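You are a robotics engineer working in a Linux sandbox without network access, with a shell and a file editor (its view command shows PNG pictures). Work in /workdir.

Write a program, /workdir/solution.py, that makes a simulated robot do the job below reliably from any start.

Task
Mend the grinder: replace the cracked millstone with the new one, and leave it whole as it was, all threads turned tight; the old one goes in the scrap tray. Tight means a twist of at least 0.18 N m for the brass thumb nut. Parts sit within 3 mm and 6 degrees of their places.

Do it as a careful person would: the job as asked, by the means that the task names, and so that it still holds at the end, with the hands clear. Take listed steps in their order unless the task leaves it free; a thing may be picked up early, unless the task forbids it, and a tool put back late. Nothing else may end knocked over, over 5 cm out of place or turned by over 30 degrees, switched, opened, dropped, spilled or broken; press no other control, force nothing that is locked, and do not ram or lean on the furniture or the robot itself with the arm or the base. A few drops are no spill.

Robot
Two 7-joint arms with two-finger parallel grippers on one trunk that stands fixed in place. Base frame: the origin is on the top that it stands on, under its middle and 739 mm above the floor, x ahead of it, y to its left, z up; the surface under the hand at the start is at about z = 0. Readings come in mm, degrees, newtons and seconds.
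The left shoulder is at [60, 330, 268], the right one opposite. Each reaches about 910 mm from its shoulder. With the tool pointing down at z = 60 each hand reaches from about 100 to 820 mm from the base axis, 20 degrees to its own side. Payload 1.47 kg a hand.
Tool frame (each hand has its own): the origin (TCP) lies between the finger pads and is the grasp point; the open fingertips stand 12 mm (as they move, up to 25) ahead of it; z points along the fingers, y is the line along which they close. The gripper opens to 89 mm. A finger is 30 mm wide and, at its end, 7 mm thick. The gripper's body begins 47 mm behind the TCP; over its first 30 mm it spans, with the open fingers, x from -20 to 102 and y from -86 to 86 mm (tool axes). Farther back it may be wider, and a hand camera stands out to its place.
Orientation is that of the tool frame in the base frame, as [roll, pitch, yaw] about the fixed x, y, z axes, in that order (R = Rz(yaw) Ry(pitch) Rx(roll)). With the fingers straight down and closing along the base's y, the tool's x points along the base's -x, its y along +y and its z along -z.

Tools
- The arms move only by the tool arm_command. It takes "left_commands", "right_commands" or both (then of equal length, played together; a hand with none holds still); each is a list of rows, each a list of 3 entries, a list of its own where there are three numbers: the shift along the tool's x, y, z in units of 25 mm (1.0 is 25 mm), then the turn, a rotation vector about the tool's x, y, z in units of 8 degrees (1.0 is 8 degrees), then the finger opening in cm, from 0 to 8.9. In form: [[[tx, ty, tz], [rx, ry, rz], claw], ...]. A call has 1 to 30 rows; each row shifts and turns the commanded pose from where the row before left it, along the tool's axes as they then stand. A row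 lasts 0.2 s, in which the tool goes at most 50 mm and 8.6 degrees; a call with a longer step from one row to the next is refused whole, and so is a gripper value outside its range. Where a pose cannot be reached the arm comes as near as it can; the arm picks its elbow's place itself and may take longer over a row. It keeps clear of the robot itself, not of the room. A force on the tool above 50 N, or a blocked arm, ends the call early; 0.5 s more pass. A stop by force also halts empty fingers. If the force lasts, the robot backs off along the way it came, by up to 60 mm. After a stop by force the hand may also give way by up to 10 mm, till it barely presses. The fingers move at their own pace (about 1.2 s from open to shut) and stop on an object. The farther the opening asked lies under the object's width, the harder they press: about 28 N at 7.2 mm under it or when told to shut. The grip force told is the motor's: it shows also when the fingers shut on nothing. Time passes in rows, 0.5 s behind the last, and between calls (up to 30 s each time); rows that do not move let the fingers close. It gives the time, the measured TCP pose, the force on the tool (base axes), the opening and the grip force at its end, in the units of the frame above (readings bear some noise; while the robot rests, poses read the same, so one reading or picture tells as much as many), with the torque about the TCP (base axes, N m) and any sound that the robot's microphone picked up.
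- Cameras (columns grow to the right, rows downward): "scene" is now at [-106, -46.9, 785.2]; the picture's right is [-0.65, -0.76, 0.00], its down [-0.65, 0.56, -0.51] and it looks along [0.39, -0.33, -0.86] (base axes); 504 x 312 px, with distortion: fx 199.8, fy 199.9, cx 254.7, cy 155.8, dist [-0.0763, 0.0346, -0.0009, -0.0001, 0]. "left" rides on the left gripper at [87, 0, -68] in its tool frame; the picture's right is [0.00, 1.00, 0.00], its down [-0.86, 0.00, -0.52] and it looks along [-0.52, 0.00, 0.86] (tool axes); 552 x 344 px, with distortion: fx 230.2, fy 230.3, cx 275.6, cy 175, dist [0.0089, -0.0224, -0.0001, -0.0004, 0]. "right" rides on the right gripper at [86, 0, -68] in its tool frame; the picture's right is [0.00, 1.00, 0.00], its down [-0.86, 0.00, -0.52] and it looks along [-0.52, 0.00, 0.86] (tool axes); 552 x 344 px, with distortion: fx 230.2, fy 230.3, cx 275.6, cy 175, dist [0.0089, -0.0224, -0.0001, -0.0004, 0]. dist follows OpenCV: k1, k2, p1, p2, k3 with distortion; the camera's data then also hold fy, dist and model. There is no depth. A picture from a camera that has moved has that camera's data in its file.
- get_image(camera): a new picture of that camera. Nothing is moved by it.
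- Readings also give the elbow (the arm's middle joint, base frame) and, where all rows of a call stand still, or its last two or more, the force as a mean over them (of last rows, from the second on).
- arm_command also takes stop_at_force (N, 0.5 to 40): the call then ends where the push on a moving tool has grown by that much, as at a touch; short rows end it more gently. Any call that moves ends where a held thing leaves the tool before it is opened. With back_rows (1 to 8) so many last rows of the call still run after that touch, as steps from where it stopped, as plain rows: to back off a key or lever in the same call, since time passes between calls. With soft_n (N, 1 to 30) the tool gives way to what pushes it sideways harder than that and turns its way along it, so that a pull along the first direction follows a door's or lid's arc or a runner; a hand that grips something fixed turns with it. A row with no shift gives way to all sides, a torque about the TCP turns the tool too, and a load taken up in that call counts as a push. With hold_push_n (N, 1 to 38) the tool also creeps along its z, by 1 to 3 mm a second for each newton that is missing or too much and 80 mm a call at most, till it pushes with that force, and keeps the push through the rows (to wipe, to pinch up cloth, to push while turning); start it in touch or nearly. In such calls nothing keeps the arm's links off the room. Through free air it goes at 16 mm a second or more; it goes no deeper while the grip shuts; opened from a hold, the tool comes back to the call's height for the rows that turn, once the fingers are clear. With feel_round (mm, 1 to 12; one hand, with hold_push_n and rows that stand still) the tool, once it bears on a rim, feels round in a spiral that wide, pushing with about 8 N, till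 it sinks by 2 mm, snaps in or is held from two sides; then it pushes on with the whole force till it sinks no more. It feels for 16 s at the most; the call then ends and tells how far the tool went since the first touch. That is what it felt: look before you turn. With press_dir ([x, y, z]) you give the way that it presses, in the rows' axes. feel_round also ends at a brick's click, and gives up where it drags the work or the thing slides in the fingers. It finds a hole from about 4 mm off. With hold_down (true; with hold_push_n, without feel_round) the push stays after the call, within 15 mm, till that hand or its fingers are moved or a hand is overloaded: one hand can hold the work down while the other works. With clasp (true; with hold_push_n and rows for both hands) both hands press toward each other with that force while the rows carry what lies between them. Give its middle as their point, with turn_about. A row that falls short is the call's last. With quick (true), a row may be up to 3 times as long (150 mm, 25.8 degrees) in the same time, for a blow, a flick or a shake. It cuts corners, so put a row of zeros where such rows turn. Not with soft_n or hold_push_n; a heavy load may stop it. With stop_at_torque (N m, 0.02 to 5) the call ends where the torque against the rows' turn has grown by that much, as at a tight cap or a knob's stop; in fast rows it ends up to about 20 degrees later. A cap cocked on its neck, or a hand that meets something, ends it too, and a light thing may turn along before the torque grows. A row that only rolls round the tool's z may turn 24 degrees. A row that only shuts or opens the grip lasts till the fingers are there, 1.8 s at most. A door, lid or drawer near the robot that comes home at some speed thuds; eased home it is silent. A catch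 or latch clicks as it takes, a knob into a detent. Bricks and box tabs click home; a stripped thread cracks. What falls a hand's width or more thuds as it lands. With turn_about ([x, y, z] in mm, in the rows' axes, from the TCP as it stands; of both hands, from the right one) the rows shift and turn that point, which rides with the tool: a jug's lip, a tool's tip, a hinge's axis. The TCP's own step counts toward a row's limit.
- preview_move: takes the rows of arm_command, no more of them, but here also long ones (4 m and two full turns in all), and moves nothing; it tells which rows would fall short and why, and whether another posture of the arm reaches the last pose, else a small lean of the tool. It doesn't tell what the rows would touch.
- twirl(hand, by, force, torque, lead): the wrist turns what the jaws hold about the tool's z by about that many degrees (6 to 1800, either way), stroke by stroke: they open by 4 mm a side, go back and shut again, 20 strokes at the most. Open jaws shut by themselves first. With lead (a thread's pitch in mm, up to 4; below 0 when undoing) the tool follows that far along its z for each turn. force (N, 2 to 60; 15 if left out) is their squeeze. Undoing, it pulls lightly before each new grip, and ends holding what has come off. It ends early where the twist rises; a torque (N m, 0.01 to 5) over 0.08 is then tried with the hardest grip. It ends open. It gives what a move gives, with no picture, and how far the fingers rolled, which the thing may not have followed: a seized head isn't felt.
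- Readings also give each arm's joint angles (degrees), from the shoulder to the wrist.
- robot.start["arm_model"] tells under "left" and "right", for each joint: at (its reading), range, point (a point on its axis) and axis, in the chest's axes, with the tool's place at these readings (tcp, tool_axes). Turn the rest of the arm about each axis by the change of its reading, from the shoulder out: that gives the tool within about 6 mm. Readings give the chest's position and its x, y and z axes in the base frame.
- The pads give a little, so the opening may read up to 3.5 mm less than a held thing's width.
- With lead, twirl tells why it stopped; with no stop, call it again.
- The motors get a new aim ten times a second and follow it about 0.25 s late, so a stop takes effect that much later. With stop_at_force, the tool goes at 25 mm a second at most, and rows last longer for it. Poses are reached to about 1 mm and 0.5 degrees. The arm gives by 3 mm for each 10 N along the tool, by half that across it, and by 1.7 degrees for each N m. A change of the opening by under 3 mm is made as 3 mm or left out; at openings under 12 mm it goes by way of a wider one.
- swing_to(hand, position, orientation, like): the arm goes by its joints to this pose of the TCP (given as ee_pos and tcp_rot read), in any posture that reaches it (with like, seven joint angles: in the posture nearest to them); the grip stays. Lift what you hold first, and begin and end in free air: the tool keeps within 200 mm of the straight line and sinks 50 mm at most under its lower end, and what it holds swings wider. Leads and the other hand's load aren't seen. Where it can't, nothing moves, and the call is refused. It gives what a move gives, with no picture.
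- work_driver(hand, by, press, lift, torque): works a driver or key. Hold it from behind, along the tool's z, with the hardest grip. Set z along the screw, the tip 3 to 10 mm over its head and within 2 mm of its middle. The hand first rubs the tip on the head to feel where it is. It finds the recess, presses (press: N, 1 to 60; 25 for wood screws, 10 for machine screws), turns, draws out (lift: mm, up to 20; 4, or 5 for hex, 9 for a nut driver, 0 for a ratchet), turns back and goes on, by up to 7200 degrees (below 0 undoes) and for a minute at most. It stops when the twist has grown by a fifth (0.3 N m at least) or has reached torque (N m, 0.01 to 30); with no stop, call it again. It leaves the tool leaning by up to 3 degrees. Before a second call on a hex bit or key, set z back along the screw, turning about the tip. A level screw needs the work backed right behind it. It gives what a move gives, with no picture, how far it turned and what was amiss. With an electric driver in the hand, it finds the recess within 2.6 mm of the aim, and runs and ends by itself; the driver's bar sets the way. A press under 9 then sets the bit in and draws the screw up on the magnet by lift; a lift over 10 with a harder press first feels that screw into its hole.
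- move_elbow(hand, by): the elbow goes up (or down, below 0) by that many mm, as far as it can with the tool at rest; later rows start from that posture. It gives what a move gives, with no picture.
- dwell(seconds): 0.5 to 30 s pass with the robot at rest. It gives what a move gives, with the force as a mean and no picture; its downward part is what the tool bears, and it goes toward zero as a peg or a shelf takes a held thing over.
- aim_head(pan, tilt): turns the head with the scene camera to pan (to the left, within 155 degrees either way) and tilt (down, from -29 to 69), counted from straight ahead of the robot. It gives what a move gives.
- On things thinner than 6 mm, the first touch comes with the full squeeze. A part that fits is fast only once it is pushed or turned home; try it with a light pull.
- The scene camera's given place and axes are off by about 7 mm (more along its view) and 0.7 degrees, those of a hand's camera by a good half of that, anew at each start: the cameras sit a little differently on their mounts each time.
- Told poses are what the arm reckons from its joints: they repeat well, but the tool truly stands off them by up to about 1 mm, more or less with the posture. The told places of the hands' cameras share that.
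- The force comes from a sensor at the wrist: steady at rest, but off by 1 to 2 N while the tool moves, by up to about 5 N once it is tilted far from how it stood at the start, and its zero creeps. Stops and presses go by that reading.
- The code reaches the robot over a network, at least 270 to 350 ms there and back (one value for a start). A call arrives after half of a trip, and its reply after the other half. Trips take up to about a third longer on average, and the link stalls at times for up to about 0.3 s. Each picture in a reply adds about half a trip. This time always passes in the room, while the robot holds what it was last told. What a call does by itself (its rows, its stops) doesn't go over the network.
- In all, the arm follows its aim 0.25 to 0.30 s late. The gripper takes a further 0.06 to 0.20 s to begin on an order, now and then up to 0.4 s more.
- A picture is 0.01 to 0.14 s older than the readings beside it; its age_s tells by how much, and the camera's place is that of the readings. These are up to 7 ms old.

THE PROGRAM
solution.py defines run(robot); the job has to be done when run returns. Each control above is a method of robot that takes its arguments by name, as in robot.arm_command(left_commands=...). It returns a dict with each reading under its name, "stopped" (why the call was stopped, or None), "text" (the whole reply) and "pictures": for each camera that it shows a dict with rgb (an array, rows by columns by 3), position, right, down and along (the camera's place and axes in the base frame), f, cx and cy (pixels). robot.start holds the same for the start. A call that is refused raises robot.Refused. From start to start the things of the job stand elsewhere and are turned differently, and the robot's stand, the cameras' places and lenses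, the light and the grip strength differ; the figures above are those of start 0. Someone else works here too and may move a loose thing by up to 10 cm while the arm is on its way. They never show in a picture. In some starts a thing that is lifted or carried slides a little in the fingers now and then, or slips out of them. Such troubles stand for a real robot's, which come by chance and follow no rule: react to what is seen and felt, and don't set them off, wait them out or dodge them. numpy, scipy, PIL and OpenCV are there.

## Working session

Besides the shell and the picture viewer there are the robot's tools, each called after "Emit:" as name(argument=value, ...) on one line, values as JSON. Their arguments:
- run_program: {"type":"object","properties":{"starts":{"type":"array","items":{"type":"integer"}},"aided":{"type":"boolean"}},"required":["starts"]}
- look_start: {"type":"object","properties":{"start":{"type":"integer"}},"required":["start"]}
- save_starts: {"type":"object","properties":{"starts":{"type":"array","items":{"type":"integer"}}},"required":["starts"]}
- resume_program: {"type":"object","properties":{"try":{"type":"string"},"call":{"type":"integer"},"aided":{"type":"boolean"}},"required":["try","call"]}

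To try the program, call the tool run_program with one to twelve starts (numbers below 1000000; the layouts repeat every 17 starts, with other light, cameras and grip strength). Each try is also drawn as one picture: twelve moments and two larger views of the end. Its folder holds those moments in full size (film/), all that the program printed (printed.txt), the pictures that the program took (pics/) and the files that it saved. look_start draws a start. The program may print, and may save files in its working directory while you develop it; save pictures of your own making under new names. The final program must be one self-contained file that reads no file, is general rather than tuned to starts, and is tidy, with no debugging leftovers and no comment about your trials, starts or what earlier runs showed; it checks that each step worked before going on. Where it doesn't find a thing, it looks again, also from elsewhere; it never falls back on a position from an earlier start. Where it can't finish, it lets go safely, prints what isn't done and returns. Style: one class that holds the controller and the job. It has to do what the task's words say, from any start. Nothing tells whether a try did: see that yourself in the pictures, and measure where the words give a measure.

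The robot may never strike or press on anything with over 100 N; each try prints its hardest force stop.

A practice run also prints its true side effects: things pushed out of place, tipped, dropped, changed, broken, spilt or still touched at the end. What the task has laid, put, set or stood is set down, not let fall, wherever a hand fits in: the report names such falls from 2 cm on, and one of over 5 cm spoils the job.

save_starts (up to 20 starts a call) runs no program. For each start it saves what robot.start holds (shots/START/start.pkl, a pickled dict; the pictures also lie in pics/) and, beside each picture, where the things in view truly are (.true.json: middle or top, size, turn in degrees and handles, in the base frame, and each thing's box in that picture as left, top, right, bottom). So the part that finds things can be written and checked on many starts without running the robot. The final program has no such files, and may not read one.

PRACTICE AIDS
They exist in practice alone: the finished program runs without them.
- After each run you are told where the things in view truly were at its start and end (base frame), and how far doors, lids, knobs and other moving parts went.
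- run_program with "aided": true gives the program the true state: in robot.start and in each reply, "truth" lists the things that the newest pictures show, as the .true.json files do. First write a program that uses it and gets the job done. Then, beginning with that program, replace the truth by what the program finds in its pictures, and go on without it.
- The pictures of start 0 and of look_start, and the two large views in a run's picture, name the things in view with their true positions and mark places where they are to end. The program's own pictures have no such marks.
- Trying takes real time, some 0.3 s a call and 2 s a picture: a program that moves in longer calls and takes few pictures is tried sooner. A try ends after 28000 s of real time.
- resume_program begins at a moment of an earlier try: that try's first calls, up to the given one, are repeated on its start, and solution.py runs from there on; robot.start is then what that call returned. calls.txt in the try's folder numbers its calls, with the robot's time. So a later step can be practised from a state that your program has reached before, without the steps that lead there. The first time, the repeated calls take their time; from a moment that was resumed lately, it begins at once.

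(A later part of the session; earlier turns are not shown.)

```bash
cd /workdir && cat src/a_head.py
```

```text
"""Mend the grinder: strip it, swap the cracked millstone for the new one, and build it up again.

Lengths are in mm and angles in degrees. A pose is (origin, axes) in the base frame. A stance is a pose of the tool
as (x, y, z, yaw of the camera's side, lean toward that side). A step is a shift and a rotation vector in one row.
"""
from collections import Counter
from contextlib import suppress
from itertools import chain, islice, product, takewhile
from types import SimpleNamespace

import cv2
import numpy as np
from scipy import ndimage
from scipy.spatial.distance import cdist
from scipy.spatial.transform import Rotation

# ---------------------------------------------------------------------- the job's things

OLD, NEW, RUNNER = "cracked millstone", "new millstone", "runner stone"
STRIPPING = ("nut", "crank", "hopper", "cover", RUNNER, OLD)
BUILDING = (NEW, RUNNER, "cover", "hopper", "crank", "nut")

# Shapes stand on their origin. A turned piece is (x of its axis, rows of (z, inner radius, outer radius)), rounded
# between its first and last row; a block is (x from, x to, half its width, z from, z to). A filler is a turned piece
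# and a packing is a block that only hides things.
STONE_HEIGHT = 18
STONE = dict(turned=[(0, [(0.5, 6.5, 28.7), (STONE_HEIGHT, 6.5, 28.7)])])
SHAPES = {
    "base": dict(turned=[(0, [(73, 36.3, 42.3), (91, 36.3, 42.3)]), (0, [(85, 0, 5.5), (199, 0, 5.5)]),
                         (0, [(209.5, 0, 2.7), (218, 0, 2.7)])],
                 blocks=[(-70, 70, 70, 0, 16), (-4, 4, 4, 199, 209.5)],
                 filler=[(0, [(16, 0, 50), (24, 0, 50), (50, 0, 24), (73, 0, 24), (73.1, 0, 37), (85, 0, 37)])]),
    OLD: STONE, NEW: STONE, RUNNER: STONE,
    "cover": dict(turned=[(0, [(0, 32, 35.3), (39, 32, 35.3), (43.5, 30, 33.5), (46, 0, 19.6)]),
                          (0, [(46, 16, 19.6), (62, 16.5, 19.6)])]),
    "hopper": dict(turned=[(0, [(0, 13, 15.1), (7.5, 13, 15.1), (12, 14, 19.4), (28.4, 26, 29), (56, 26.6, 29)])]),
    "crank": dict(turned=[(0, [(0, 0, 11.3), (11.7, 0, 11.3)]),
                          (74, [(4, 0, 10.4), (32, 0, 11.3), (38, 0, 10.2), (41, 0, 3)])],
                  blocks=[(9, 80, 6.1, 0, 4), (-4.3, 4.3, 4.3, 11.6, 11.7)]),
    "nut": dict(turned=[(0, [(0, 3.1, 7.9), (4, 3.1, 7.9)]), (0, [(4, 3.1, 13.6), (16, 3.1, 13.6)])]),
    "tray": dict(blocks=[(-65, 65, 55, 0, 22)]),
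}
GRINDER_BULK = dict(turned=[(0, [(0, 0, 52), (28, 0, 52)]), (0, [(0, 0, 43), (91, 0, 43)]),
                            (0, [(91, 0, 14), (218, 0, 14)])])
# The spout stands a quarter turn clockwise of the crank.
SPOUT = dict(blocks=[(36, 66, 10, 49, 63), (36, 54, 10, 56, 75)])
SEATS = {"base": 0, OLD: 85, NEW: 85, RUNNER: 103, "cover": 85, "hopper": 135, "crank": 199, "nut": 211}
# Heights of a part's foot at which it can catch on its way down the spindle.
LEDGES = {OLD: (209.5, 199), NEW: (209.5, 199), RUNNER: (209.5, 199), "cover": (91,), "hopper": (147,),
          "crank": (209.5,), "nut": ()}
SPINDLE_TOP = 218
PITCH, THREAD = 1.0, 6.5
CRANK_SAG = 6
TRAY_FLOOR, PLINTH = 4, 16
# The turn after which a thing that isn't round looks the same again.
PERIODS = {"base": 90, "crank": 360, "tray": 180}
# The tilts at which a part can come to rest after a fall; at PROPPED it leans on the plinth or the tray.
PROPPED = 18
TILTS = {OLD: (0, PROPPED, 90), NEW: (0, PROPPED, 90), RUNNER: (0, PROPPED, 90), "cover": (0, PROPPED, 90, 180),
         "hopper": (0, 64, 90, 180), "crank": (0, 90, -90), "nut": (0, 90, 180)}
# Parts with one plain face: which way the other face looks, and between which radii its grooves, bush or neck show.
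MARKS = {NEW: (1, 11, 24), RUNNER: (1, 11, 16), "nut": (-1, 6.5, 9.5)}

# ---------------------------------------------------------------------- how they are handled

LEAN = 38
LEANS = (0, 19, -19, 28, LEAN, -LEAN, LEAN - 90)
# On the grinder: width between the pads, height of the fingers' lowest corner over the part's foot, and lean.
GRIPS = {OLD: (58, 9.5, LEAN), NEW: (58, 9.5, LEAN), RUNNER: (58, 4, LEAN), "cover": (71, 26, LEAN),
         "hopper": (58, 33, LEAN), "crank": (21, 2, 0), "nut": (27, 2, 0)}
# Elsewhere: the middle of a round piece that can be gripped from any side.
HANDLES = {OLD: (0, 0, 9), NEW: (0, 0, 9), RUNNER: (0, 0, 9), "cover": (0, 0, 24), "hopper": (0, 0, 43),
           "crank": (74, 0, 26), "nut": (0, 0, 10)}
OVER_SPINDLE = 233
HOVER = 70
FREE_AIR = 370
DRAG = 100
SNUG_TORQUE, TIGHT_TORQUE = 0.08, 0.26
# Where the nut is tried in turn while its thread doesn't take: so far toward the hand's camera and aside of the aim.
NUT_SHIFTS = ((0, 0, 0), (-2, 0, 0), (2, 0, 0), (0, 0, 0), (0, 2, 0), (0, -2, 0))

# ---------------------------------------------------------------------- the robot

HANDS = ("left", "right")
# An arm's foot, with the distance that the robot keeps from it.
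ARM_FOOT = dict(turned=[(0, [(0, 0, 78), (70, 0, 78)]), (0, [(70, 0, 68), (270, 0, 68)])])
# Balls (x, y, z, radius) in its tool's axes that keep the working arm well away from the resting hand.
IDLE_HAND = np.array([(0, 0, -10, 100), (25, 0, -75, 130), (0, 0, -170, 90)])
HAND_CAMERA = (np.array([86.5, 0, -68]), Rotation.from_euler("zy", [90, -31], degrees=True).as_matrix())
GRID_ORIGIN, GRID_SIZE, GRID_STEP = np.array([-500.0, -1100.0, 5.0]), (160, 220, 29), 10.0
SHADOW = 50
UP, LEVEL = np.array([0.0, 0.0, 1.0]), np.eye(3)


# ---------------------------------------------------------------------- geometry

def turn(rotvec):
    return Rotation.from_rotvec(rotvec, degrees=True).as_matrix()


def wrap(angle):
    return (angle + 180) % 360 - 180


def heading(vector):
    return np.degrees(np.arctan2(vector[1], vector[0]))


def bearing(angle):
    return np.stack([np.cos(np.radians(angle)), np.sin(np.radians(angle)), 0.0 * angle], -1)


def apart(a, b):
    """The distance between points as seen from above."""
    return np.linalg.norm(a[..., :2] - b[..., :2], axis=-1)


def lifted(height):
    return np.multiply.outer(height, np.eye(5)[2])


def cells_of(points):
    """The index of each point in the grid that maps the room."""
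    return tuple(np.clip(np.round((points - GRID_ORIGIN) / GRID_STEP).astype(int), 0, np.array(GRID_SIZE) - 1).T)


def upright(position, yaw=0.0):
    """The pose of a thing that stands level."""
    return np.array(position, float), turn(yaw * UP)


def tilt_of(pose):
    return np.degrees(np.arccos(np.clip(pose[1][2, 2], -1, 1)))


def compose(pose, inner):
    return pose[0] + pose[1] @ inner[0], pose[1] @ inner[1]


def invert(pose):
    return -pose[0] @ pose[1], pose[1].T


def placed(pose, points):
    return points @ pose[1].T + pose[0]


def shifted(pose, frame, step):
    """The pose after a step along and about the frame's axes."""
    return pose[0] + frame @ step[:3], turn(frame @ step[3:]) @ pose[1]


def step_between(before, after):
    """The step from one pose to another, in the axes of the first."""
    shift, axes = compose(invert(before), after)
    return np.r_[shift, Rotation.from_matrix(axes).as_rotvec(degrees=True)]


def lattice(*ranges):
    """All steps on a grid; each range is (reach to either side, spacing), or None where the step stays zero."""
    ticks = [np.zeros(1) if r is None else r[1] * np.arange(-int(r[0] / r[1]), int(r[0] / r[1]) + 1) for r in ranges]
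    ticks += [np.zeros(1)] * (6 - len(ticks))
    return np.stack(np.meshgrid(*ticks, indexing="ij"), -1).reshape(-1, 6)


def ring(radius, z, count=8):
    return radius * bearing(np.arange(count) * 360 / count) + z * UP


def border(half_x, half_y, z):
    ticks = (-1, -0.5, 0, 0.5, 1)
    return np.array([(x * half_x, y * half_y, z) for x in ticks for y in ticks if 1 in (abs(x), abs(y))])


def stacked(names, drawn=None, lift=0):
    """The shape of the named parts, each in its seat. Those that aren't drawn only hide what lies behind them."""
    shape = dict(turned=[], blocks=[], filler=[], packing=[])
    for name in names:
        rise, hidden = SEATS[name] + lift, drawn is not None and name not in drawn
        for kind in ("turned", "filler"):
            shape["filler" if hidden else kind] += [(x, [(z + rise, inner, outer) for z, inner, outer in rows])
                                                    for x, rows in SHAPES[name].get(kind, [])]
        shape["packing" if hidden else "blocks"] += [(x0, x1, half, z0 + rise, z1 + rise)
                                                     for x0, x1, half, z0, z1 in SHAPES[name].get("blocks", [])]
    return shape


def hull(shape):
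    """Points all round the shape."""
    return np.vstack([ring(outer, z, 12) + [x, 0, 0] for x, rows in shape.get("turned", []) for z, _, outer in rows]
                     + [border((x1 - x0) / 2, half, z1) + [(x0 + x1) / 2, 0, 0]
                        for x0, x1, half, _, z1 in shape.get("blocks", [])])


def middle_of(name):
    """The middle of a part's body, in its own axes; for the crank that of its hub."""
    return UP * (6 if name == "crank" else hull(SHAPES[name])[:, 2].max() / 2)


def resting(name, ground, yaw, tilt):
    """The pose of a part that rests at this tilt with its middle over the ground. The crank tilts about its bar."""
    axes = turn(yaw * UP) @ turn(tilt * LEVEL[int(name != "crank")])
    return ground - axes @ middle_of(name) * [1, 1, 0] - min((hull(SHAPES[name]) @ axes[2]).min(), 0) * UP, axes


def within(shape, points, skin=0.25):
    """Which points lie in the shape's material, by more than skin."""
    x, y, z = np.moveaxis(points, -1, 0)
    inside = np.zeros(x.shape, bool)
    for axis, rows in shape.get("turned", []) + shape.get("filler", []):
        zs, inner, outer = np.transpose(rows)
        radius = np.hypot(x - axis, y)
        inside |= ((z > zs[0] + skin) & (z < zs[-1] - skin)
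                   & (radius < np.interp(z, zs, outer) - skin) & (radius > np.interp(z, zs, inner) - 1e-6))
    for x0, x1, half, z0, z1 in shape.get("blocks", []) + shape.get("packing", []):
        inside |= (x > x0 + skin) & (x < x1 - skin) & (np.abs(y) < half - skin) & (z > z0 + skin) & (z < z1 - skin)
    return inside


def gap_to(shape, pose, points):
    """The distance of the points from the posed shape, taken as solid."""
    x, y, z = np.moveaxis((points - pose[0]) @ pose[1], -1, 0)
    gaps = []
    for axis, rows in shape.get("turned", []):
        radius = np.hypot(x - axis, y)
        for (z0, _, r0), (z1, _, r1) in zip(rows, rows[1:]):
            gaps.append(np.hypot(np.maximum(radius - max(r0, r1), 0), z - np.clip(z, z0, z1)))
    for x0, x1, half, z0, z1 in shape.get("blocks", []):
        gaps.append(np.hypot(np.hypot(x - np.clip(x, x0, x1), y - np.clip(y, -half, half)), z - np.clip(z, z0, z1)))
    return np.min(gaps, 0)


# ---------------------------------------------------------------------- hand and arm

def fingertip(opening):
    """How far the fingertips stand ahead of the TCP."""
    return np.interp(opening, [0, 28, 58, 71, 89], [25, 24.8, 21.2, 18.2, 12])


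def finger_depth(opening, lean):
    """How far the fingers' lowest corner lies under the TCP."""
    return fingertip(opening) * np.cos(np.radians(lean)) + 15 * np.abs(np.sin(np.radians(lean)))


def finger_shape(opening):
    """The fingers' edges as the hand's camera sees them, in the tool's axes."""
    pad, tip = opening / 2 + 0.3, fingertip(opening) - 0.7
    lines = np.array([[(-15, pad, tip - 33), (-15, pad, tip - 2)], [(-13, pad, tip), (11, pad, tip)],
                      [(15, pad + 1.7, tip - 0.6), (15, pad + 5.8, tip - 0.6)],
                      [(15, pad + 7.3, tip - 2), (15, pad + 7.3, tip - 12)]])
    return dict(lines=[*lines, *(lines * [1, -1, 1])])


def hand_balls(opening):
    """Balls (x, y, z, radius) in the tool's axes that cover the hand and its camera."""
    pad, tip = opening / 2, fingertip(opening)
    side = [(x, pad + 4, tip - depth, 6) for x in (-10, 0, 10) for depth in (5, 17, 29)]
    side += [(0, pad + 8, tip - 45, 16), (0, pad + 20, -48, 20), (0, 45, -72, 26), (0, 25, -105, 38),
             (84, 26, -74, 20), (55, 15, -100, 25)]
    middle = [(84, 0, -74, 20), (-10, 0, -135, 48), (0, 0, -190, 46)]
    return np.array(side + [(x, -y, z, radius) for x, y, z, radius in side] + middle, float)


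def wide(name):
    """The opening with which the fingers go round a part."""
    return min(GRIPS[name][0] + 20, 89)


def attitudes(stances):
    """The tool's axes at each stance."""
    out, lean = bearing(stances[..., 3]), np.radians(stances[..., 4:])
    return np.stack([np.cos(lean) * out - np.sin(lean) * UP, np.cross(out, UP),
                     -np.sin(lean) * out - np.cos(lean) * UP], -1)


def stances_at(points, yaws, leans):
    return np.stack(np.broadcast_arrays(*np.moveaxis(points, -1, 0), yaws, leans), -1).astype(float)


def resting_lean(axis):
    """The lean at which a part with this axis in the tool's frame stands level, or else lies a quarter turn over."""
    lean = np.degrees(np.arctan2(-axis[0], -axis[2]))
    while not min(LEANS) - 14 < lean < max(LEANS) + 16:
        lean -= 90 * np.sign(lean)
    return np.clip(lean, min(LEANS) - 4, max(LEANS) + 6)


def mounting_stances(name, origin, yaws):
    """The stances that grip a part standing level at the origin as it is gripped on the grinder."""
    width, corner, lean = GRIPS[name]
    return stances_at(origin + (corner + finger_depth(width, lean)) * UP, yaws, lean)


def handle_stances(name, pose):
    """The stances that grip a part by its round piece, however it lies; also with the pads' very ends."""
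    yaws = heading(pose[1][:, 2]) + np.array([0, 180]) if 8 < tilt_of(pose) < 172 else np.arange(0, 360, 6)
    yaws, leans, short = np.transpose(list(product(yaws, LEANS, (0, 11))))
    width, middle = GRIPS[name][0], placed(pose, np.array(HANDLES[name]))
    floor = placed(pose, hull(SHAPES[name]))[:, 2].min()
    sin, cos = np.sin(np.radians(leans)), np.cos(np.radians(leans))
    back = np.copysign(short + np.maximum(fingertip(width) * np.abs(sin) - 15 * cos, 0), leans)
    height = np.maximum(middle[2] + (fingertip(width) - 14) * cos, floor + 2.5 + finger_depth(width, leans))
    return np.c_[(middle + back[:, None] * bearing(yaws))[:, :2], height, yaws, leans]


def rights(stance, pose):
    """Whether a part gripped in this stance can be set down level, or else a quarter turn nearer to that."""
    axis = pose[1][:, 2] @ attitudes(stance)
    return attitudes(np.r_[stance[:4], resting_lean(axis)])[2] @ axis > min(pose[1][2, 2] + 0.9, 0.993)


def settled(pose, floor):
    """How a part comes to rest on the floor when it is let go: a slight tilt doesn't last."""
    return upright(np.r_[pose[0][:2], floor], heading(pose[1][:, 0])) if pose[1][2, 2] > 0.98 else pose


def carried(name, stance, before, after):
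    """The stance that goes with a part after it has shifted on the table, and its bar or lying axis has turned."""
    old, new = (axes[:, 0 if name == "crank" else 2] for _, axes in (before, after))
    twist = (heading(new) - heading(old)) * (abs(old[2]) < 0.99)
    return np.r_[(after[0] + turn(twist * UP) @ (stance[:3] - before[0]))[:2], stance[2:] + [0, twist, 0]]
< truncated lines 322-406 >
...[centre for centre, _ in balls], 1)
    return centres.reshape(joints.shape[:-1] + centres.shape[1:]), np.array([radius for _, radius in balls])


def overlook(arm, azimuth):
    """The high stance at this azimuth in which the hand's camera looks straight down."""
    return from_polar(arm, np.array([300, azimuth, 600, 0, -31]))


def routes(start, end):
    """Ways between two polar stances, each as five corners: up, on to a turning point, on again, and down."""
    low, found = min(start[2], end[2]), []
    floors = [start[2], end[2], (start[2] + end[2]) / 2, *(z for z in range(150, 480, 45) if z > low)]
    for floor, bulge, timing, early, late in product(floors, (0, -90, 90, -180, 180), (0.5, 0, 1), (0, 1), (0, 1)):
        middle = start + (end - start) * [0.5, 0.5, 0, timing, timing] + [bulge, 0, floor - start[2], 0, 0]
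        found.append([start, start + lifted(early * max(floor - start[2], 0)), middle,
                      end + lifted(late * max(floor - end[2], 0)), end])
    return np.unique(found, axis=0)


def legs(ways, step, angle):
    """How many rows each leg of each way takes, if a row may go so far and turn so much."""
    distance, azimuth, z, yaw, lean = np.moveaxis(np.diff(ways, axis=-2), -1, 0)
    sweep = np.radians(azimuth) * np.maximum(ways[..., 1:, 0], ways[..., :-1, 0])
    length, swivel = np.linalg.norm([distance, sweep, z], axis=0), np.hypot(azimuth + yaw, lean)
    return np.maximum(length / step, swivel / angle) + 0.1 * length / step


def along(ways, counts):
    """The stances along each way, so many on each leg."""
    return np.concatenate([ways[..., :1, :]] + [
        np.linspace(ways[..., k, :], ways[..., k + 1, :], int(np.ceil(count)) + 1, axis=-2)[..., 1:, :]
        for k, count in enumerate(counts)], -2)


# ---------------------------------------------------------------------- pictures: outlines and edges

def outline(shape, eye, spacing):
    """Points and tangents along the shape's rims and limbs, as far as the shape leaves them in sight of the eye."""
    points, tangents, lines = [], [], list(shape.get("lines", []))
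    for axis, rows in shape.get("turned", []):
        centre = np.array([axis, 0.0, 0.0])
        off = eye - centre
        faces = [(z1 - z0, r0 - r1) for (z0, _, r0), (z1, _, r1) in zip(rows, rows[1:])]
        mouth = rows[0] if eye[2] < rows[0][0] else rows[-1]
        for k, (z, radius) in enumerate([(z, outer) for z, _, outer in rows] + [mouth[:2]] * (mouth[1] > 0)):
            spokes = ring(1, 0, max(12, int(2 * np.pi * radius / spacing)))
            if 0 < k < len(faces):
                below, above = ((spokes @ off - radius) * out + (eye[2] - z) * up > 0 for out, up in faces[k - 1:k + 1])
                spokes = spokes[below != above]
            points.append(centre + radius * spokes + z * UP)
            tangents.append(np.cross(UP, spokes))
        for (z0, _, r0), (z1, _, r1) in zip(rows, rows[1:]):
            cosine = (r0 + (r1 - r0) * (eye[2] - z0) / (z1 - z0)) / max(np.hypot(*off[:2]), 1e-6)
            for side in (-1, 1) if abs(cosine) < 1 else ():
                spoke = bearing(heading(off) + side * np.degrees(np.arccos(cosine)))
                lines.append((centre + r0 * spoke + z0 * UP, centre + r1 * spoke + z1 * UP))
    for x0, x1, half, z0, z1 in shape.get("blocks", []):
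        corners = [(x0, -half), (x1, -half), (x1, half), (x0, half)]
        lines += [((*a, z), (*b, z)) for a, b in zip(corners, corners[1:] + corners[:1]) for z in (z0, z1)]
    for a, b in np.array(lines, float).reshape(-1, 2, 3):
        count = max(1, int(np.linalg.norm(b - a) / spacing))
        points.append(a + (b - a) * (np.arange(count)[:, None] + 0.5) / count)
        tangents.append(np.tile((b - a) / np.linalg.norm(b - a), (count, 1)))
    points, tangents = np.vstack(points), np.vstack(tangents)
    rays = (eye - points) / np.linalg.norm(eye - points, axis=1, keepdims=True)
    reach = np.r_[np.arange(1.5, 60, 1.5), np.arange(60, 240, 3.0)]
    clear = ~within(shape, points[:, None] + reach[:, None] * rays[:, None]).any(1)
    return points[clear], tangents[clear]


def camera_pose(picture):
    return np.array(picture["position"], float), np.transpose([picture["right"], picture["down"], picture["along"]])


def project(view, points):
    """The pixels of points in the base frame."""
    local = (points - view.eye[0]) @ view.eye[1]
    depth = np.maximum(local[..., 2], 1e-3)
    x, y = np.clip(local[..., 0] / depth, -2, 2), np.clip(local[..., 1] / depth, -2, 2)
    k1, k2, p1, p2, k3 = view.dist
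    r2 = np.minimum(x * x + y * y, 3)
    radial = 1 + r2 * (k1 + r2 * (k2 + r2 * k3))
    return np.stack([view.f * (x * radial + 2 * p1 * x * y + p2 * (r2 + 2 * x * x)) + view.cx,
                     view.fy * (y * radial + p1 * (r2 + 2 * y * y) + 2 * p2 * x * y) + view.cy], -1)


def sample(image, pixels, outside=0.0):
    """The image's values at the pixels, between its grid points too."""
    flat = pixels.reshape(-1, 2).astype(np.float32)
    grid = np.resize(flat, (len(flat) // 1024 + 1, 1024, 2))
    values = cv2.remap(image, grid, None, cv2.INTER_LINEAR, borderValue=(outside,) * 4)
    return values.reshape(-1, *image.shape[2:])[:len(flat)].reshape(pixels.shape[:-1] + image.shape[2:])


def visible(view, points):
    """Which points lie in the picture, and not behind the gripper's body, its fingers or what they hold."""
    pixels, rays = project(view, points), points - view.eye[0]
    keep = (pixels > 5).all(1) & (pixels < np.array(view.rgb.shape[1::-1]) - [6, 30 if view.tool else 6]).all(1)
    length = np.linalg.norm(rays, axis=1, keepdims=True)
    sight = view.eye[0] + np.minimum(np.linspace(50, 170, 41), length)[..., None] * (rays / length)[:, None]
    if view.load:
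        keep &= gap_to(*view.load, sight).min(1) > 2
    if view.opening:
        x, y, z = np.moveaxis(placed(invert(view.tool), sight), -1, 0)
        depth, side = fingertip(view.opening) - z, np.abs(y) - view.opening / 2
        keep &= ~((np.abs(x) < 17) & (depth > -2) & (side > -0.5) & (side < 10 + 0.25 * depth)).any(1)
    return keep


def without(view, *screens):
    """The view with its load or its fingers' opening struck out, so that they hide nothing."""
    return SimpleNamespace(**{**vars(view), **dict.fromkeys(screens)})


def in_sight(view, shape, pose, spacing):
    """The outline of the posed shape, in its own axes, as far as the view shows it."""
    points, tangents = outline(shape, (view.eye[0] - pose[0]) @ pose[1], spacing)
    keep = visible(view, placed(pose, points))
    return points[keep], tangents[keep]


def across(view, points, tangents):
    """The pixels of edge points, the directions across the edge there, and the edge's length in the picture."""
    pixels = project(view, points)
    edge = project(view, points + 0.5 * tangents) - pixels
    length = np.linalg.norm(edge, axis=-1, keepdims=True) + 1e-9
    return pixels, edge[..., ::-1] * [-1, 1] / length, length[..., 0]


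def edge_field(rgb):
    """The structure tensor of the picture's colours, relative to the local brightness."""
    image = cv2.GaussianBlur(rgb, (0, 0), 0.9)
    scale = 1 / (cv2.GaussianBlur(image.mean(-1), (0, 0), 3) + 25)[..., None]
    gx, gy = (cv2.Sobel(image, cv2.CV_32F, dx, 1 - dx) * scale / 8 for dx in (1, 0))
    return np.stack([(gx * gx).sum(-1), (gx * gy).sum(-1), (gy * gy).sum(-1)], -1)


def search(view, shape, pose, frame, steps, costs=(0,) * 6):
    """The step from the pose that lays most of the shape's outline on the picture's edges, and that share."""
    points, tangents = in_sight(view, shape, pose, 5.0)
    if len(points) < 6:
        return np.zeros(6), 0.0
    scores = []
    for part in np.array_split(steps, len(steps) // 1500 + 1):
        turns = np.swapaxes(turn(part[:, 3:] @ frame.T) @ pose[1], 1, 2)
        pixels, normals, _ = across(view, points @ turns + (pose[0] + part[:, :3] @ frame.T)[:, None], tangents @ turns)
        xx, xy, yy = np.moveaxis(sample(view.edges, pixels), -1, 0)
        square = xx * normals[..., 0] ** 2 + 2 * xy * normals[..., 0] * normals[..., 1] + yy * normals[..., 1] ** 2
        strength = np.sqrt(np.abs(square)) - np.sqrt(np.abs(xx + yy - square))
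        scores.append(np.tanh(np.maximum(strength, 0) / 0.06).mean(1))
    scores = np.concatenate(scores) - np.abs(steps) @ costs
    return steps[scores.argmax()], scores.max()


def match(view, shape, pose, reach, twist=0):
    """The pose within reach and twist of the given one at which the shape's outline suits best, and its score."""
    spacing = 1.0 if reach < 12 else 2.0
    steps = lattice((reach, spacing), (reach, spacing), None, None, None, (twist, 3))
    step, score = search(view, shape, pose, LEVEL, steps)
    return shifted(pose, LEVEL, step), score


def nearest_edges(view, pixels, normals, width):
    """For each edge point, the distance in pixels to the picture's nearest clear edge, and how clear that is."""
    offsets = np.arange(-4.5, 4.6, 0.5)
    strip = (pixels[:, None, None] + offsets[:, None, None] * normals[:, None, None]
             + np.arange(-2, 3)[:, None] * (normals[:, ::-1] * [1, -1])[:, None, None])
    profile = ndimage.gaussian_filter1d(sample(view.rgb, strip).mean(2), 1.0, axis=1)
    slope = np.linalg.norm(np.gradient(profile, 0.5, axis=1), axis=-1) / (profile.mean((1, 2))[:, None] + 25)
    before, here, after = slope[:, :-2], slope[:, 1:-1], slope[:, 2:]
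    peaks = (here >= before) & (here > after)
    merit = peaks * np.sqrt(here) * np.exp(-0.5 * (offsets[1:-1] / width) ** 2)
    index = np.arange(len(pixels)), merit.argmax(1)
    a, b, c = before[index], here[index], after[index]
    distance = offsets[1:-1][index[1]] + 0.25 * (a - c) / np.minimum(a - 2 * b + c, -1e-9)
    return np.where(peaks[index], distance, 0), peaks[index] * b * b / (b * b + 0.06 ** 2)


def fit(view, shape, pose, frame, slack, start=(0,) * 6):
    """Lay the shape's outline on the picture's edges; gives the pose and the share of the outline that lies on them.

    slack tells how far the pose may give along and about the frame's axes, and start is a first step from it.
    """
    free, state, support = np.flatnonzero(slack), np.array(start, float), 0.0
    stiffness = np.array(slack, float)[free] ** -2
    for width in (2.5, 2.0, 1.5, 1.2, 1.0, 1.0):
        guess = shifted(pose, frame, state)
        points, tangents = in_sight(view, shape, guess, 2.0)
        if len(points) < 6:
            return guess, 0.0
        pixels, normals, length = across(view, placed(guess, points), tangents @ guess[1].T)
        gaps, clarity = nearest_edges(view, pixels, normals, width)
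        clarity *= np.minimum(length, 1)
        nudged = [project(view, placed(shifted(pose, frame, state + 0.01 * np.eye(6)[k]), points)) for k in free]
        slopes = ((nudged - pixels) * normals).sum(-1).T / 0.01
        step = np.zeros(len(free))
        for _ in range(8):
            weights = clarity / (1 + ((gaps - slopes @ step) / (0.45 * width)) ** 2) ** 2
            step = np.linalg.solve(slopes.T * weights @ slopes + np.diag(stiffness),
                                   slopes.T @ (weights * gaps) - state[free] * stiffness)
        state[free] += step
        support = np.mean((np.abs(gaps - slopes @ step) < 0.8) * (clarity > 0.12))
    return shifted(pose, frame, state), support


def wrong_way_round(view, name, pose, belief):
    """Whether the face that the part shows isn't the one that the pose has there. Edge-on, the believed pose tells."""
    side, inner, outer = MARKS[name]
    eye, middle = placed(invert(pose), view.eye[0]) - HANDLES[name], HANDLES[name][2]
    facing = eye[2] / np.linalg.norm(eye)
    if abs(facing) < 0.5:
        return pose[1][:, 2] @ belief[1][:, 2] < 0
    z = middle + np.sign(facing) * (2 * middle_of(name)[2] - middle)
    face = placed(pose, np.array([ring(radius, z, 64) for radius in np.linspace(inner, outer, 7)]))
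    contrast = np.sqrt(sample(view.edges, project(view, face))[..., ::2].sum(-1))
    return (np.median(contrast.max(0)) > 0.065) != (facing * side > 0)


# ---------------------------------------------------------------------- pictures: tints

# Windows of redness, yellowness and brightness, on a log scale and relative to the table.
ANY = (-9, 9)
TINTS = {"table": ((-0.18, 9), (-9, 0.3), ANY), "green": ((-9, -0.47), ANY, ANY), "brass": ((-0.3, 9), (0.35, 9), ANY),
         "pale": ((-0.5, -0.18), (-9, 0.35), (-0.7, 9)), "tan": ((-0.2, 0.05), (-0.12, 0.28), (0.15, 9)),
         "sand": ((-0.47, -0.18), (-0.15, 0.3), (0, 9)), "slate": ((-0.5, -0.22), (-0.45, -0.12), (-0.7, 0.7))}
# What a thing looks like from afar: the tint at points around it, then the tints at points on it, in its own axes.
LOOKS = {
    "base": [("table", border(95, 95, 0)), ("green", np.vstack([ring(30, 70), ring(40, 25)])),
             ("other", border(60, 60, 16))],
    OLD: [("plain", ring(41, 9, 12)), ("tan", ring(17, 18))],
    NEW: [("table", ring(41, 9, 12)), ("sand", ring(17, 18))],
    RUNNER: [("table", ring(41, 9, 12)), ("slate", ring(17, 18))],
    "cover": [("table", ring(56, 25, 12)), ("green", ring(26, 44))],
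    "hopper": [("table", ring(48, 30, 12)), ("brass", ring(20, 50))],
    "crank": [("table", np.array([(x, y, 2) for x in (0, 20, 40) for y in (-20, 20)] + [(-22, 0, 6)])),
              ("pale", np.array([(-6, 0, 12), (7, 0, 12), (22, 0, 4), (34, 0, 4), (46, 0, 4)])),
              ("tan", ring(4, 30) + [74, 0, 0])],
    "nut": [("table", ring(27, 8, 12)), ("brass", ring(8, 16))],
    "tray": [("table", border(80, 70, 10)), ("pale", np.vstack([border(50, 40, 8), ring(18, 4)]))],
}


def colour(rgb):
    """Redness, yellowness and brightness of each pixel, on a log scale."""
    logs = np.log(cv2.GaussianBlur(rgb, (0, 0), 0.8) + 6)
    return np.stack([logs[..., 0] - logs[..., 1], logs[..., 1] - logs[..., 2], logs.mean(-1)], -1)


def tint_maps(rgb, table):
    """For each tint, how much each pixel has it. table is the table's colour as this camera sees it."""
    colours = colour(rgb) - table

    def share(tint):
        low, high = np.transpose(TINTS[tint])
        return np.clip(0.5 + np.minimum(colours - low, high - colours) / 0.08, 0, 1).prod(-1).astype(np.float32)

    bright, is_table = colours[..., 2].copy(), share("table")
    lit, weight = (cv2.GaussianBlur(image, (0, 0), 40) for image in (is_table * bright, is_table))
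    colours[..., 2] -= lit / (weight + 0.01)
    tints = {tint: share(tint) for tint in TINTS}
    return dict(tints, bright=bright, other=(1 - is_table) * (1 - tints["green"]), plain=1 - tints["tan"])


def likeness(view, name, origins, axes):
    """For each of the named thing's tints, how much of it shows with the thing at each origin, from 0 to 1."""
    return [sample(view.tints[tint], project(view, origins[..., None, :] + points @ axes.T)).mean(-1)
            for tint, points in LOOKS[name]]
```

```bash
cd /workdir && sed -n 318,410p src/a_head.py
```

```text
    """The stance that goes with a part after it has shifted on the table, and its bar or lying axis has turned."""
    old, new = (axes[:, 0 if name == "crank" else 2] for _, axes in (before, after))
    twist = (heading(new) - heading(old)) * (abs(old[2]) < 0.99)
    return np.r_[(after[0] + turn(twist * UP) @ (stance[:3] - before[0]))[:2], stance[2:] + [0, twist, 0]]


def read_arm(readings, hand):
    """The arm's model in the base frame."""
    model = readings["arm_model"][hand]
    chest, axes = np.array(readings["chest position"]), np.array(readings["chest axes"])
    points, directions = np.array(model["point"]) @ axes + chest, np.array(model["axis"]) @ axes
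    return SimpleNamespace(
        at=np.array(model["at"]), limits=np.transpose(model["range"]) + [[4], [-4]], points=points,
        foot=points[0] * [1, 1, 0], tcp=np.array(model["tcp"]) @ axes + chest,
        axes=directions / np.linalg.norm(directions, axis=1, keepdims=True),
        tool=Rotation.from_matrix((np.array(model["tool_axes"]) @ axes).T).as_matrix())


def to_polar(arm, stances):
    """Stances as (distance, azimuth, z, yaw from the azimuth, lean) about the arm's foot."""
    x, y, z, yaw, lean = np.moveaxis(stances - np.r_[arm.foot, 0, 0], -1, 0)
    return np.stack([np.hypot(x, y), heading((x, y)), z, wrap(yaw - heading((x, y))), lean], -1)


def from_polar(arm, polar):
    distance, azimuth, z, yaw, lean = np.moveaxis(polar, -1, 0)
    x, y, _ = np.moveaxis(arm.foot + distance[..., None] * bearing(azimuth), -1, 0)
    return np.stack([x, y, z, yaw + azimuth, lean], -1)


def arm_frames(arm, joints):
    """The tool's place and axes, and a point and the axis of each joint, for each row of joint angles."""
    axes, shift = np.tile(LEVEL, (len(joints), 1, 1)), np.zeros((len(joints), 3))
    turns = turn(((joints - arm.at)[..., None] * arm.axes).reshape(-1, 3)).reshape(-1, 7, 3, 3)
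    points, directions = [], []
    for k in range(7):
        points.append(axes @ arm.points[k] + shift)
        directions.append(axes @ arm.axes[k])
        axes = axes @ turns[:, k]
        shift = points[-1] - axes @ arm.points[k]
    return axes @ arm.tcp + shift, axes @ arm.tool, np.stack(points, 1), np.stack(directions, 1)


def postures(arm, joints, paths):
    """The joint angles along each path of stances when the arm moves least, and whether it gets there."""
    joints = np.array(np.broadcast_to(joints, (len(paths), 7)), float)
    found, reached = [], []
    for stances in np.swapaxes(paths, 0, 1):
        aims = attitudes(stances)
        for _ in range(3):
            tcp, axes, points, directions = arm_frames(arm, joints)
            twist = np.cross(axes, aims, axis=1).sum(2) / 2
            error = np.c_[(stances[:, :3] - tcp) / 300, twist]
            slopes = np.concatenate([np.cross(directions, tcp[:, None] - points) / 300, directions], -1)
            step = slopes @ np.linalg.solve(np.swapaxes(slopes, 1, 2) @ slopes + 1e-3 * np.eye(6), error[..., None])
            joints = np.clip(joints + np.degrees(np.clip(step[..., 0], -0.3, 0.3)), *arm.limits)
        found.append(joints)
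        reached.append((np.abs(error).max(1) < 0.01) & ((axes * aims).sum((1, 2)) > 2))
    return np.stack(found, 1), np.stack(reached, 1)


def natural_postures(arm, paths):
    """The joint angles along each short path of stances, coming from the arm reaching straight out at it."""
    seed = np.tile([0.0, -20, 0, 120, 0, 80, 0], (len(paths), 1))
    tcp = arm_frames(arm, seed[:1])[0][0]
    goal = to_polar(arm, paths[:, 0])
    start = goal * [0, 1, 0, 0, 0] + [apart(tcp, arm.foot), 0, tcp[2], 0, 0]
    seed[:, 0] = wrap(goal[:, 1] - heading(tcp - arm.foot)) * np.sign(arm.axes[0, 2])
    lead_in = start[:, None] + (goal - start)[:, None] * np.linspace(0, 1, 10)[:, None]
    joints, reached = postures(arm, seed, np.concatenate([from_polar(arm, lead_in), paths], 1))
    return joints[:, 10:], reached[:, 10:]


def ease(arm, joints):
    """How far the postures keep from the joints' ends and from being stretched or twisted, on the scale of a gap."""
    travel = np.minimum(joints - arm.limits[0], arm.limits[1] - joints).min(-1)
    strain = np.maximum([np.abs(joints[..., 2]) - 55, 60 - joints[..., 3], 25 - np.abs(joints[..., 5])], 0).sum(0)
    return np.minimum(4 * travel + 5, 40 - 1.5 * strain)


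def arm_balls(arm, joints):
    """Balls (centres, radii) that cover the arm from its shoulder to its wrist."""
    _, _, points, directions = arm_frames(arm, joints.reshape(-1, 7))
    shoulder, elbow, wrist, last = points[:, 1], points[:, 3], points[:, 5], points[:, 6]
    bend = wrist + directions[:, 4] * ((elbow - wrist) * directions[:, 4]).sum(-1, keepdims=True)
    balls = [(shoulder + side * directions[:, 1], 68) for side in (-40, 40)]
    balls += [(shoulder + (elbow - shoulder) * t, 68) for t in (0.25, 0.5, 0.75, 1)]
    balls += [(bend + (wrist - bend) * t, 55) for t in (0, 0.25, 0.5, 0.75, 1)] + [(last, 50)]
    centres = np.stack([centre for centre, _ in balls], 1)
    return centres.reshape(joints.shape[:-1] + centres.shape[1:]), np.array([radius for _, radius in balls])


def overlook(arm, azimuth):
```

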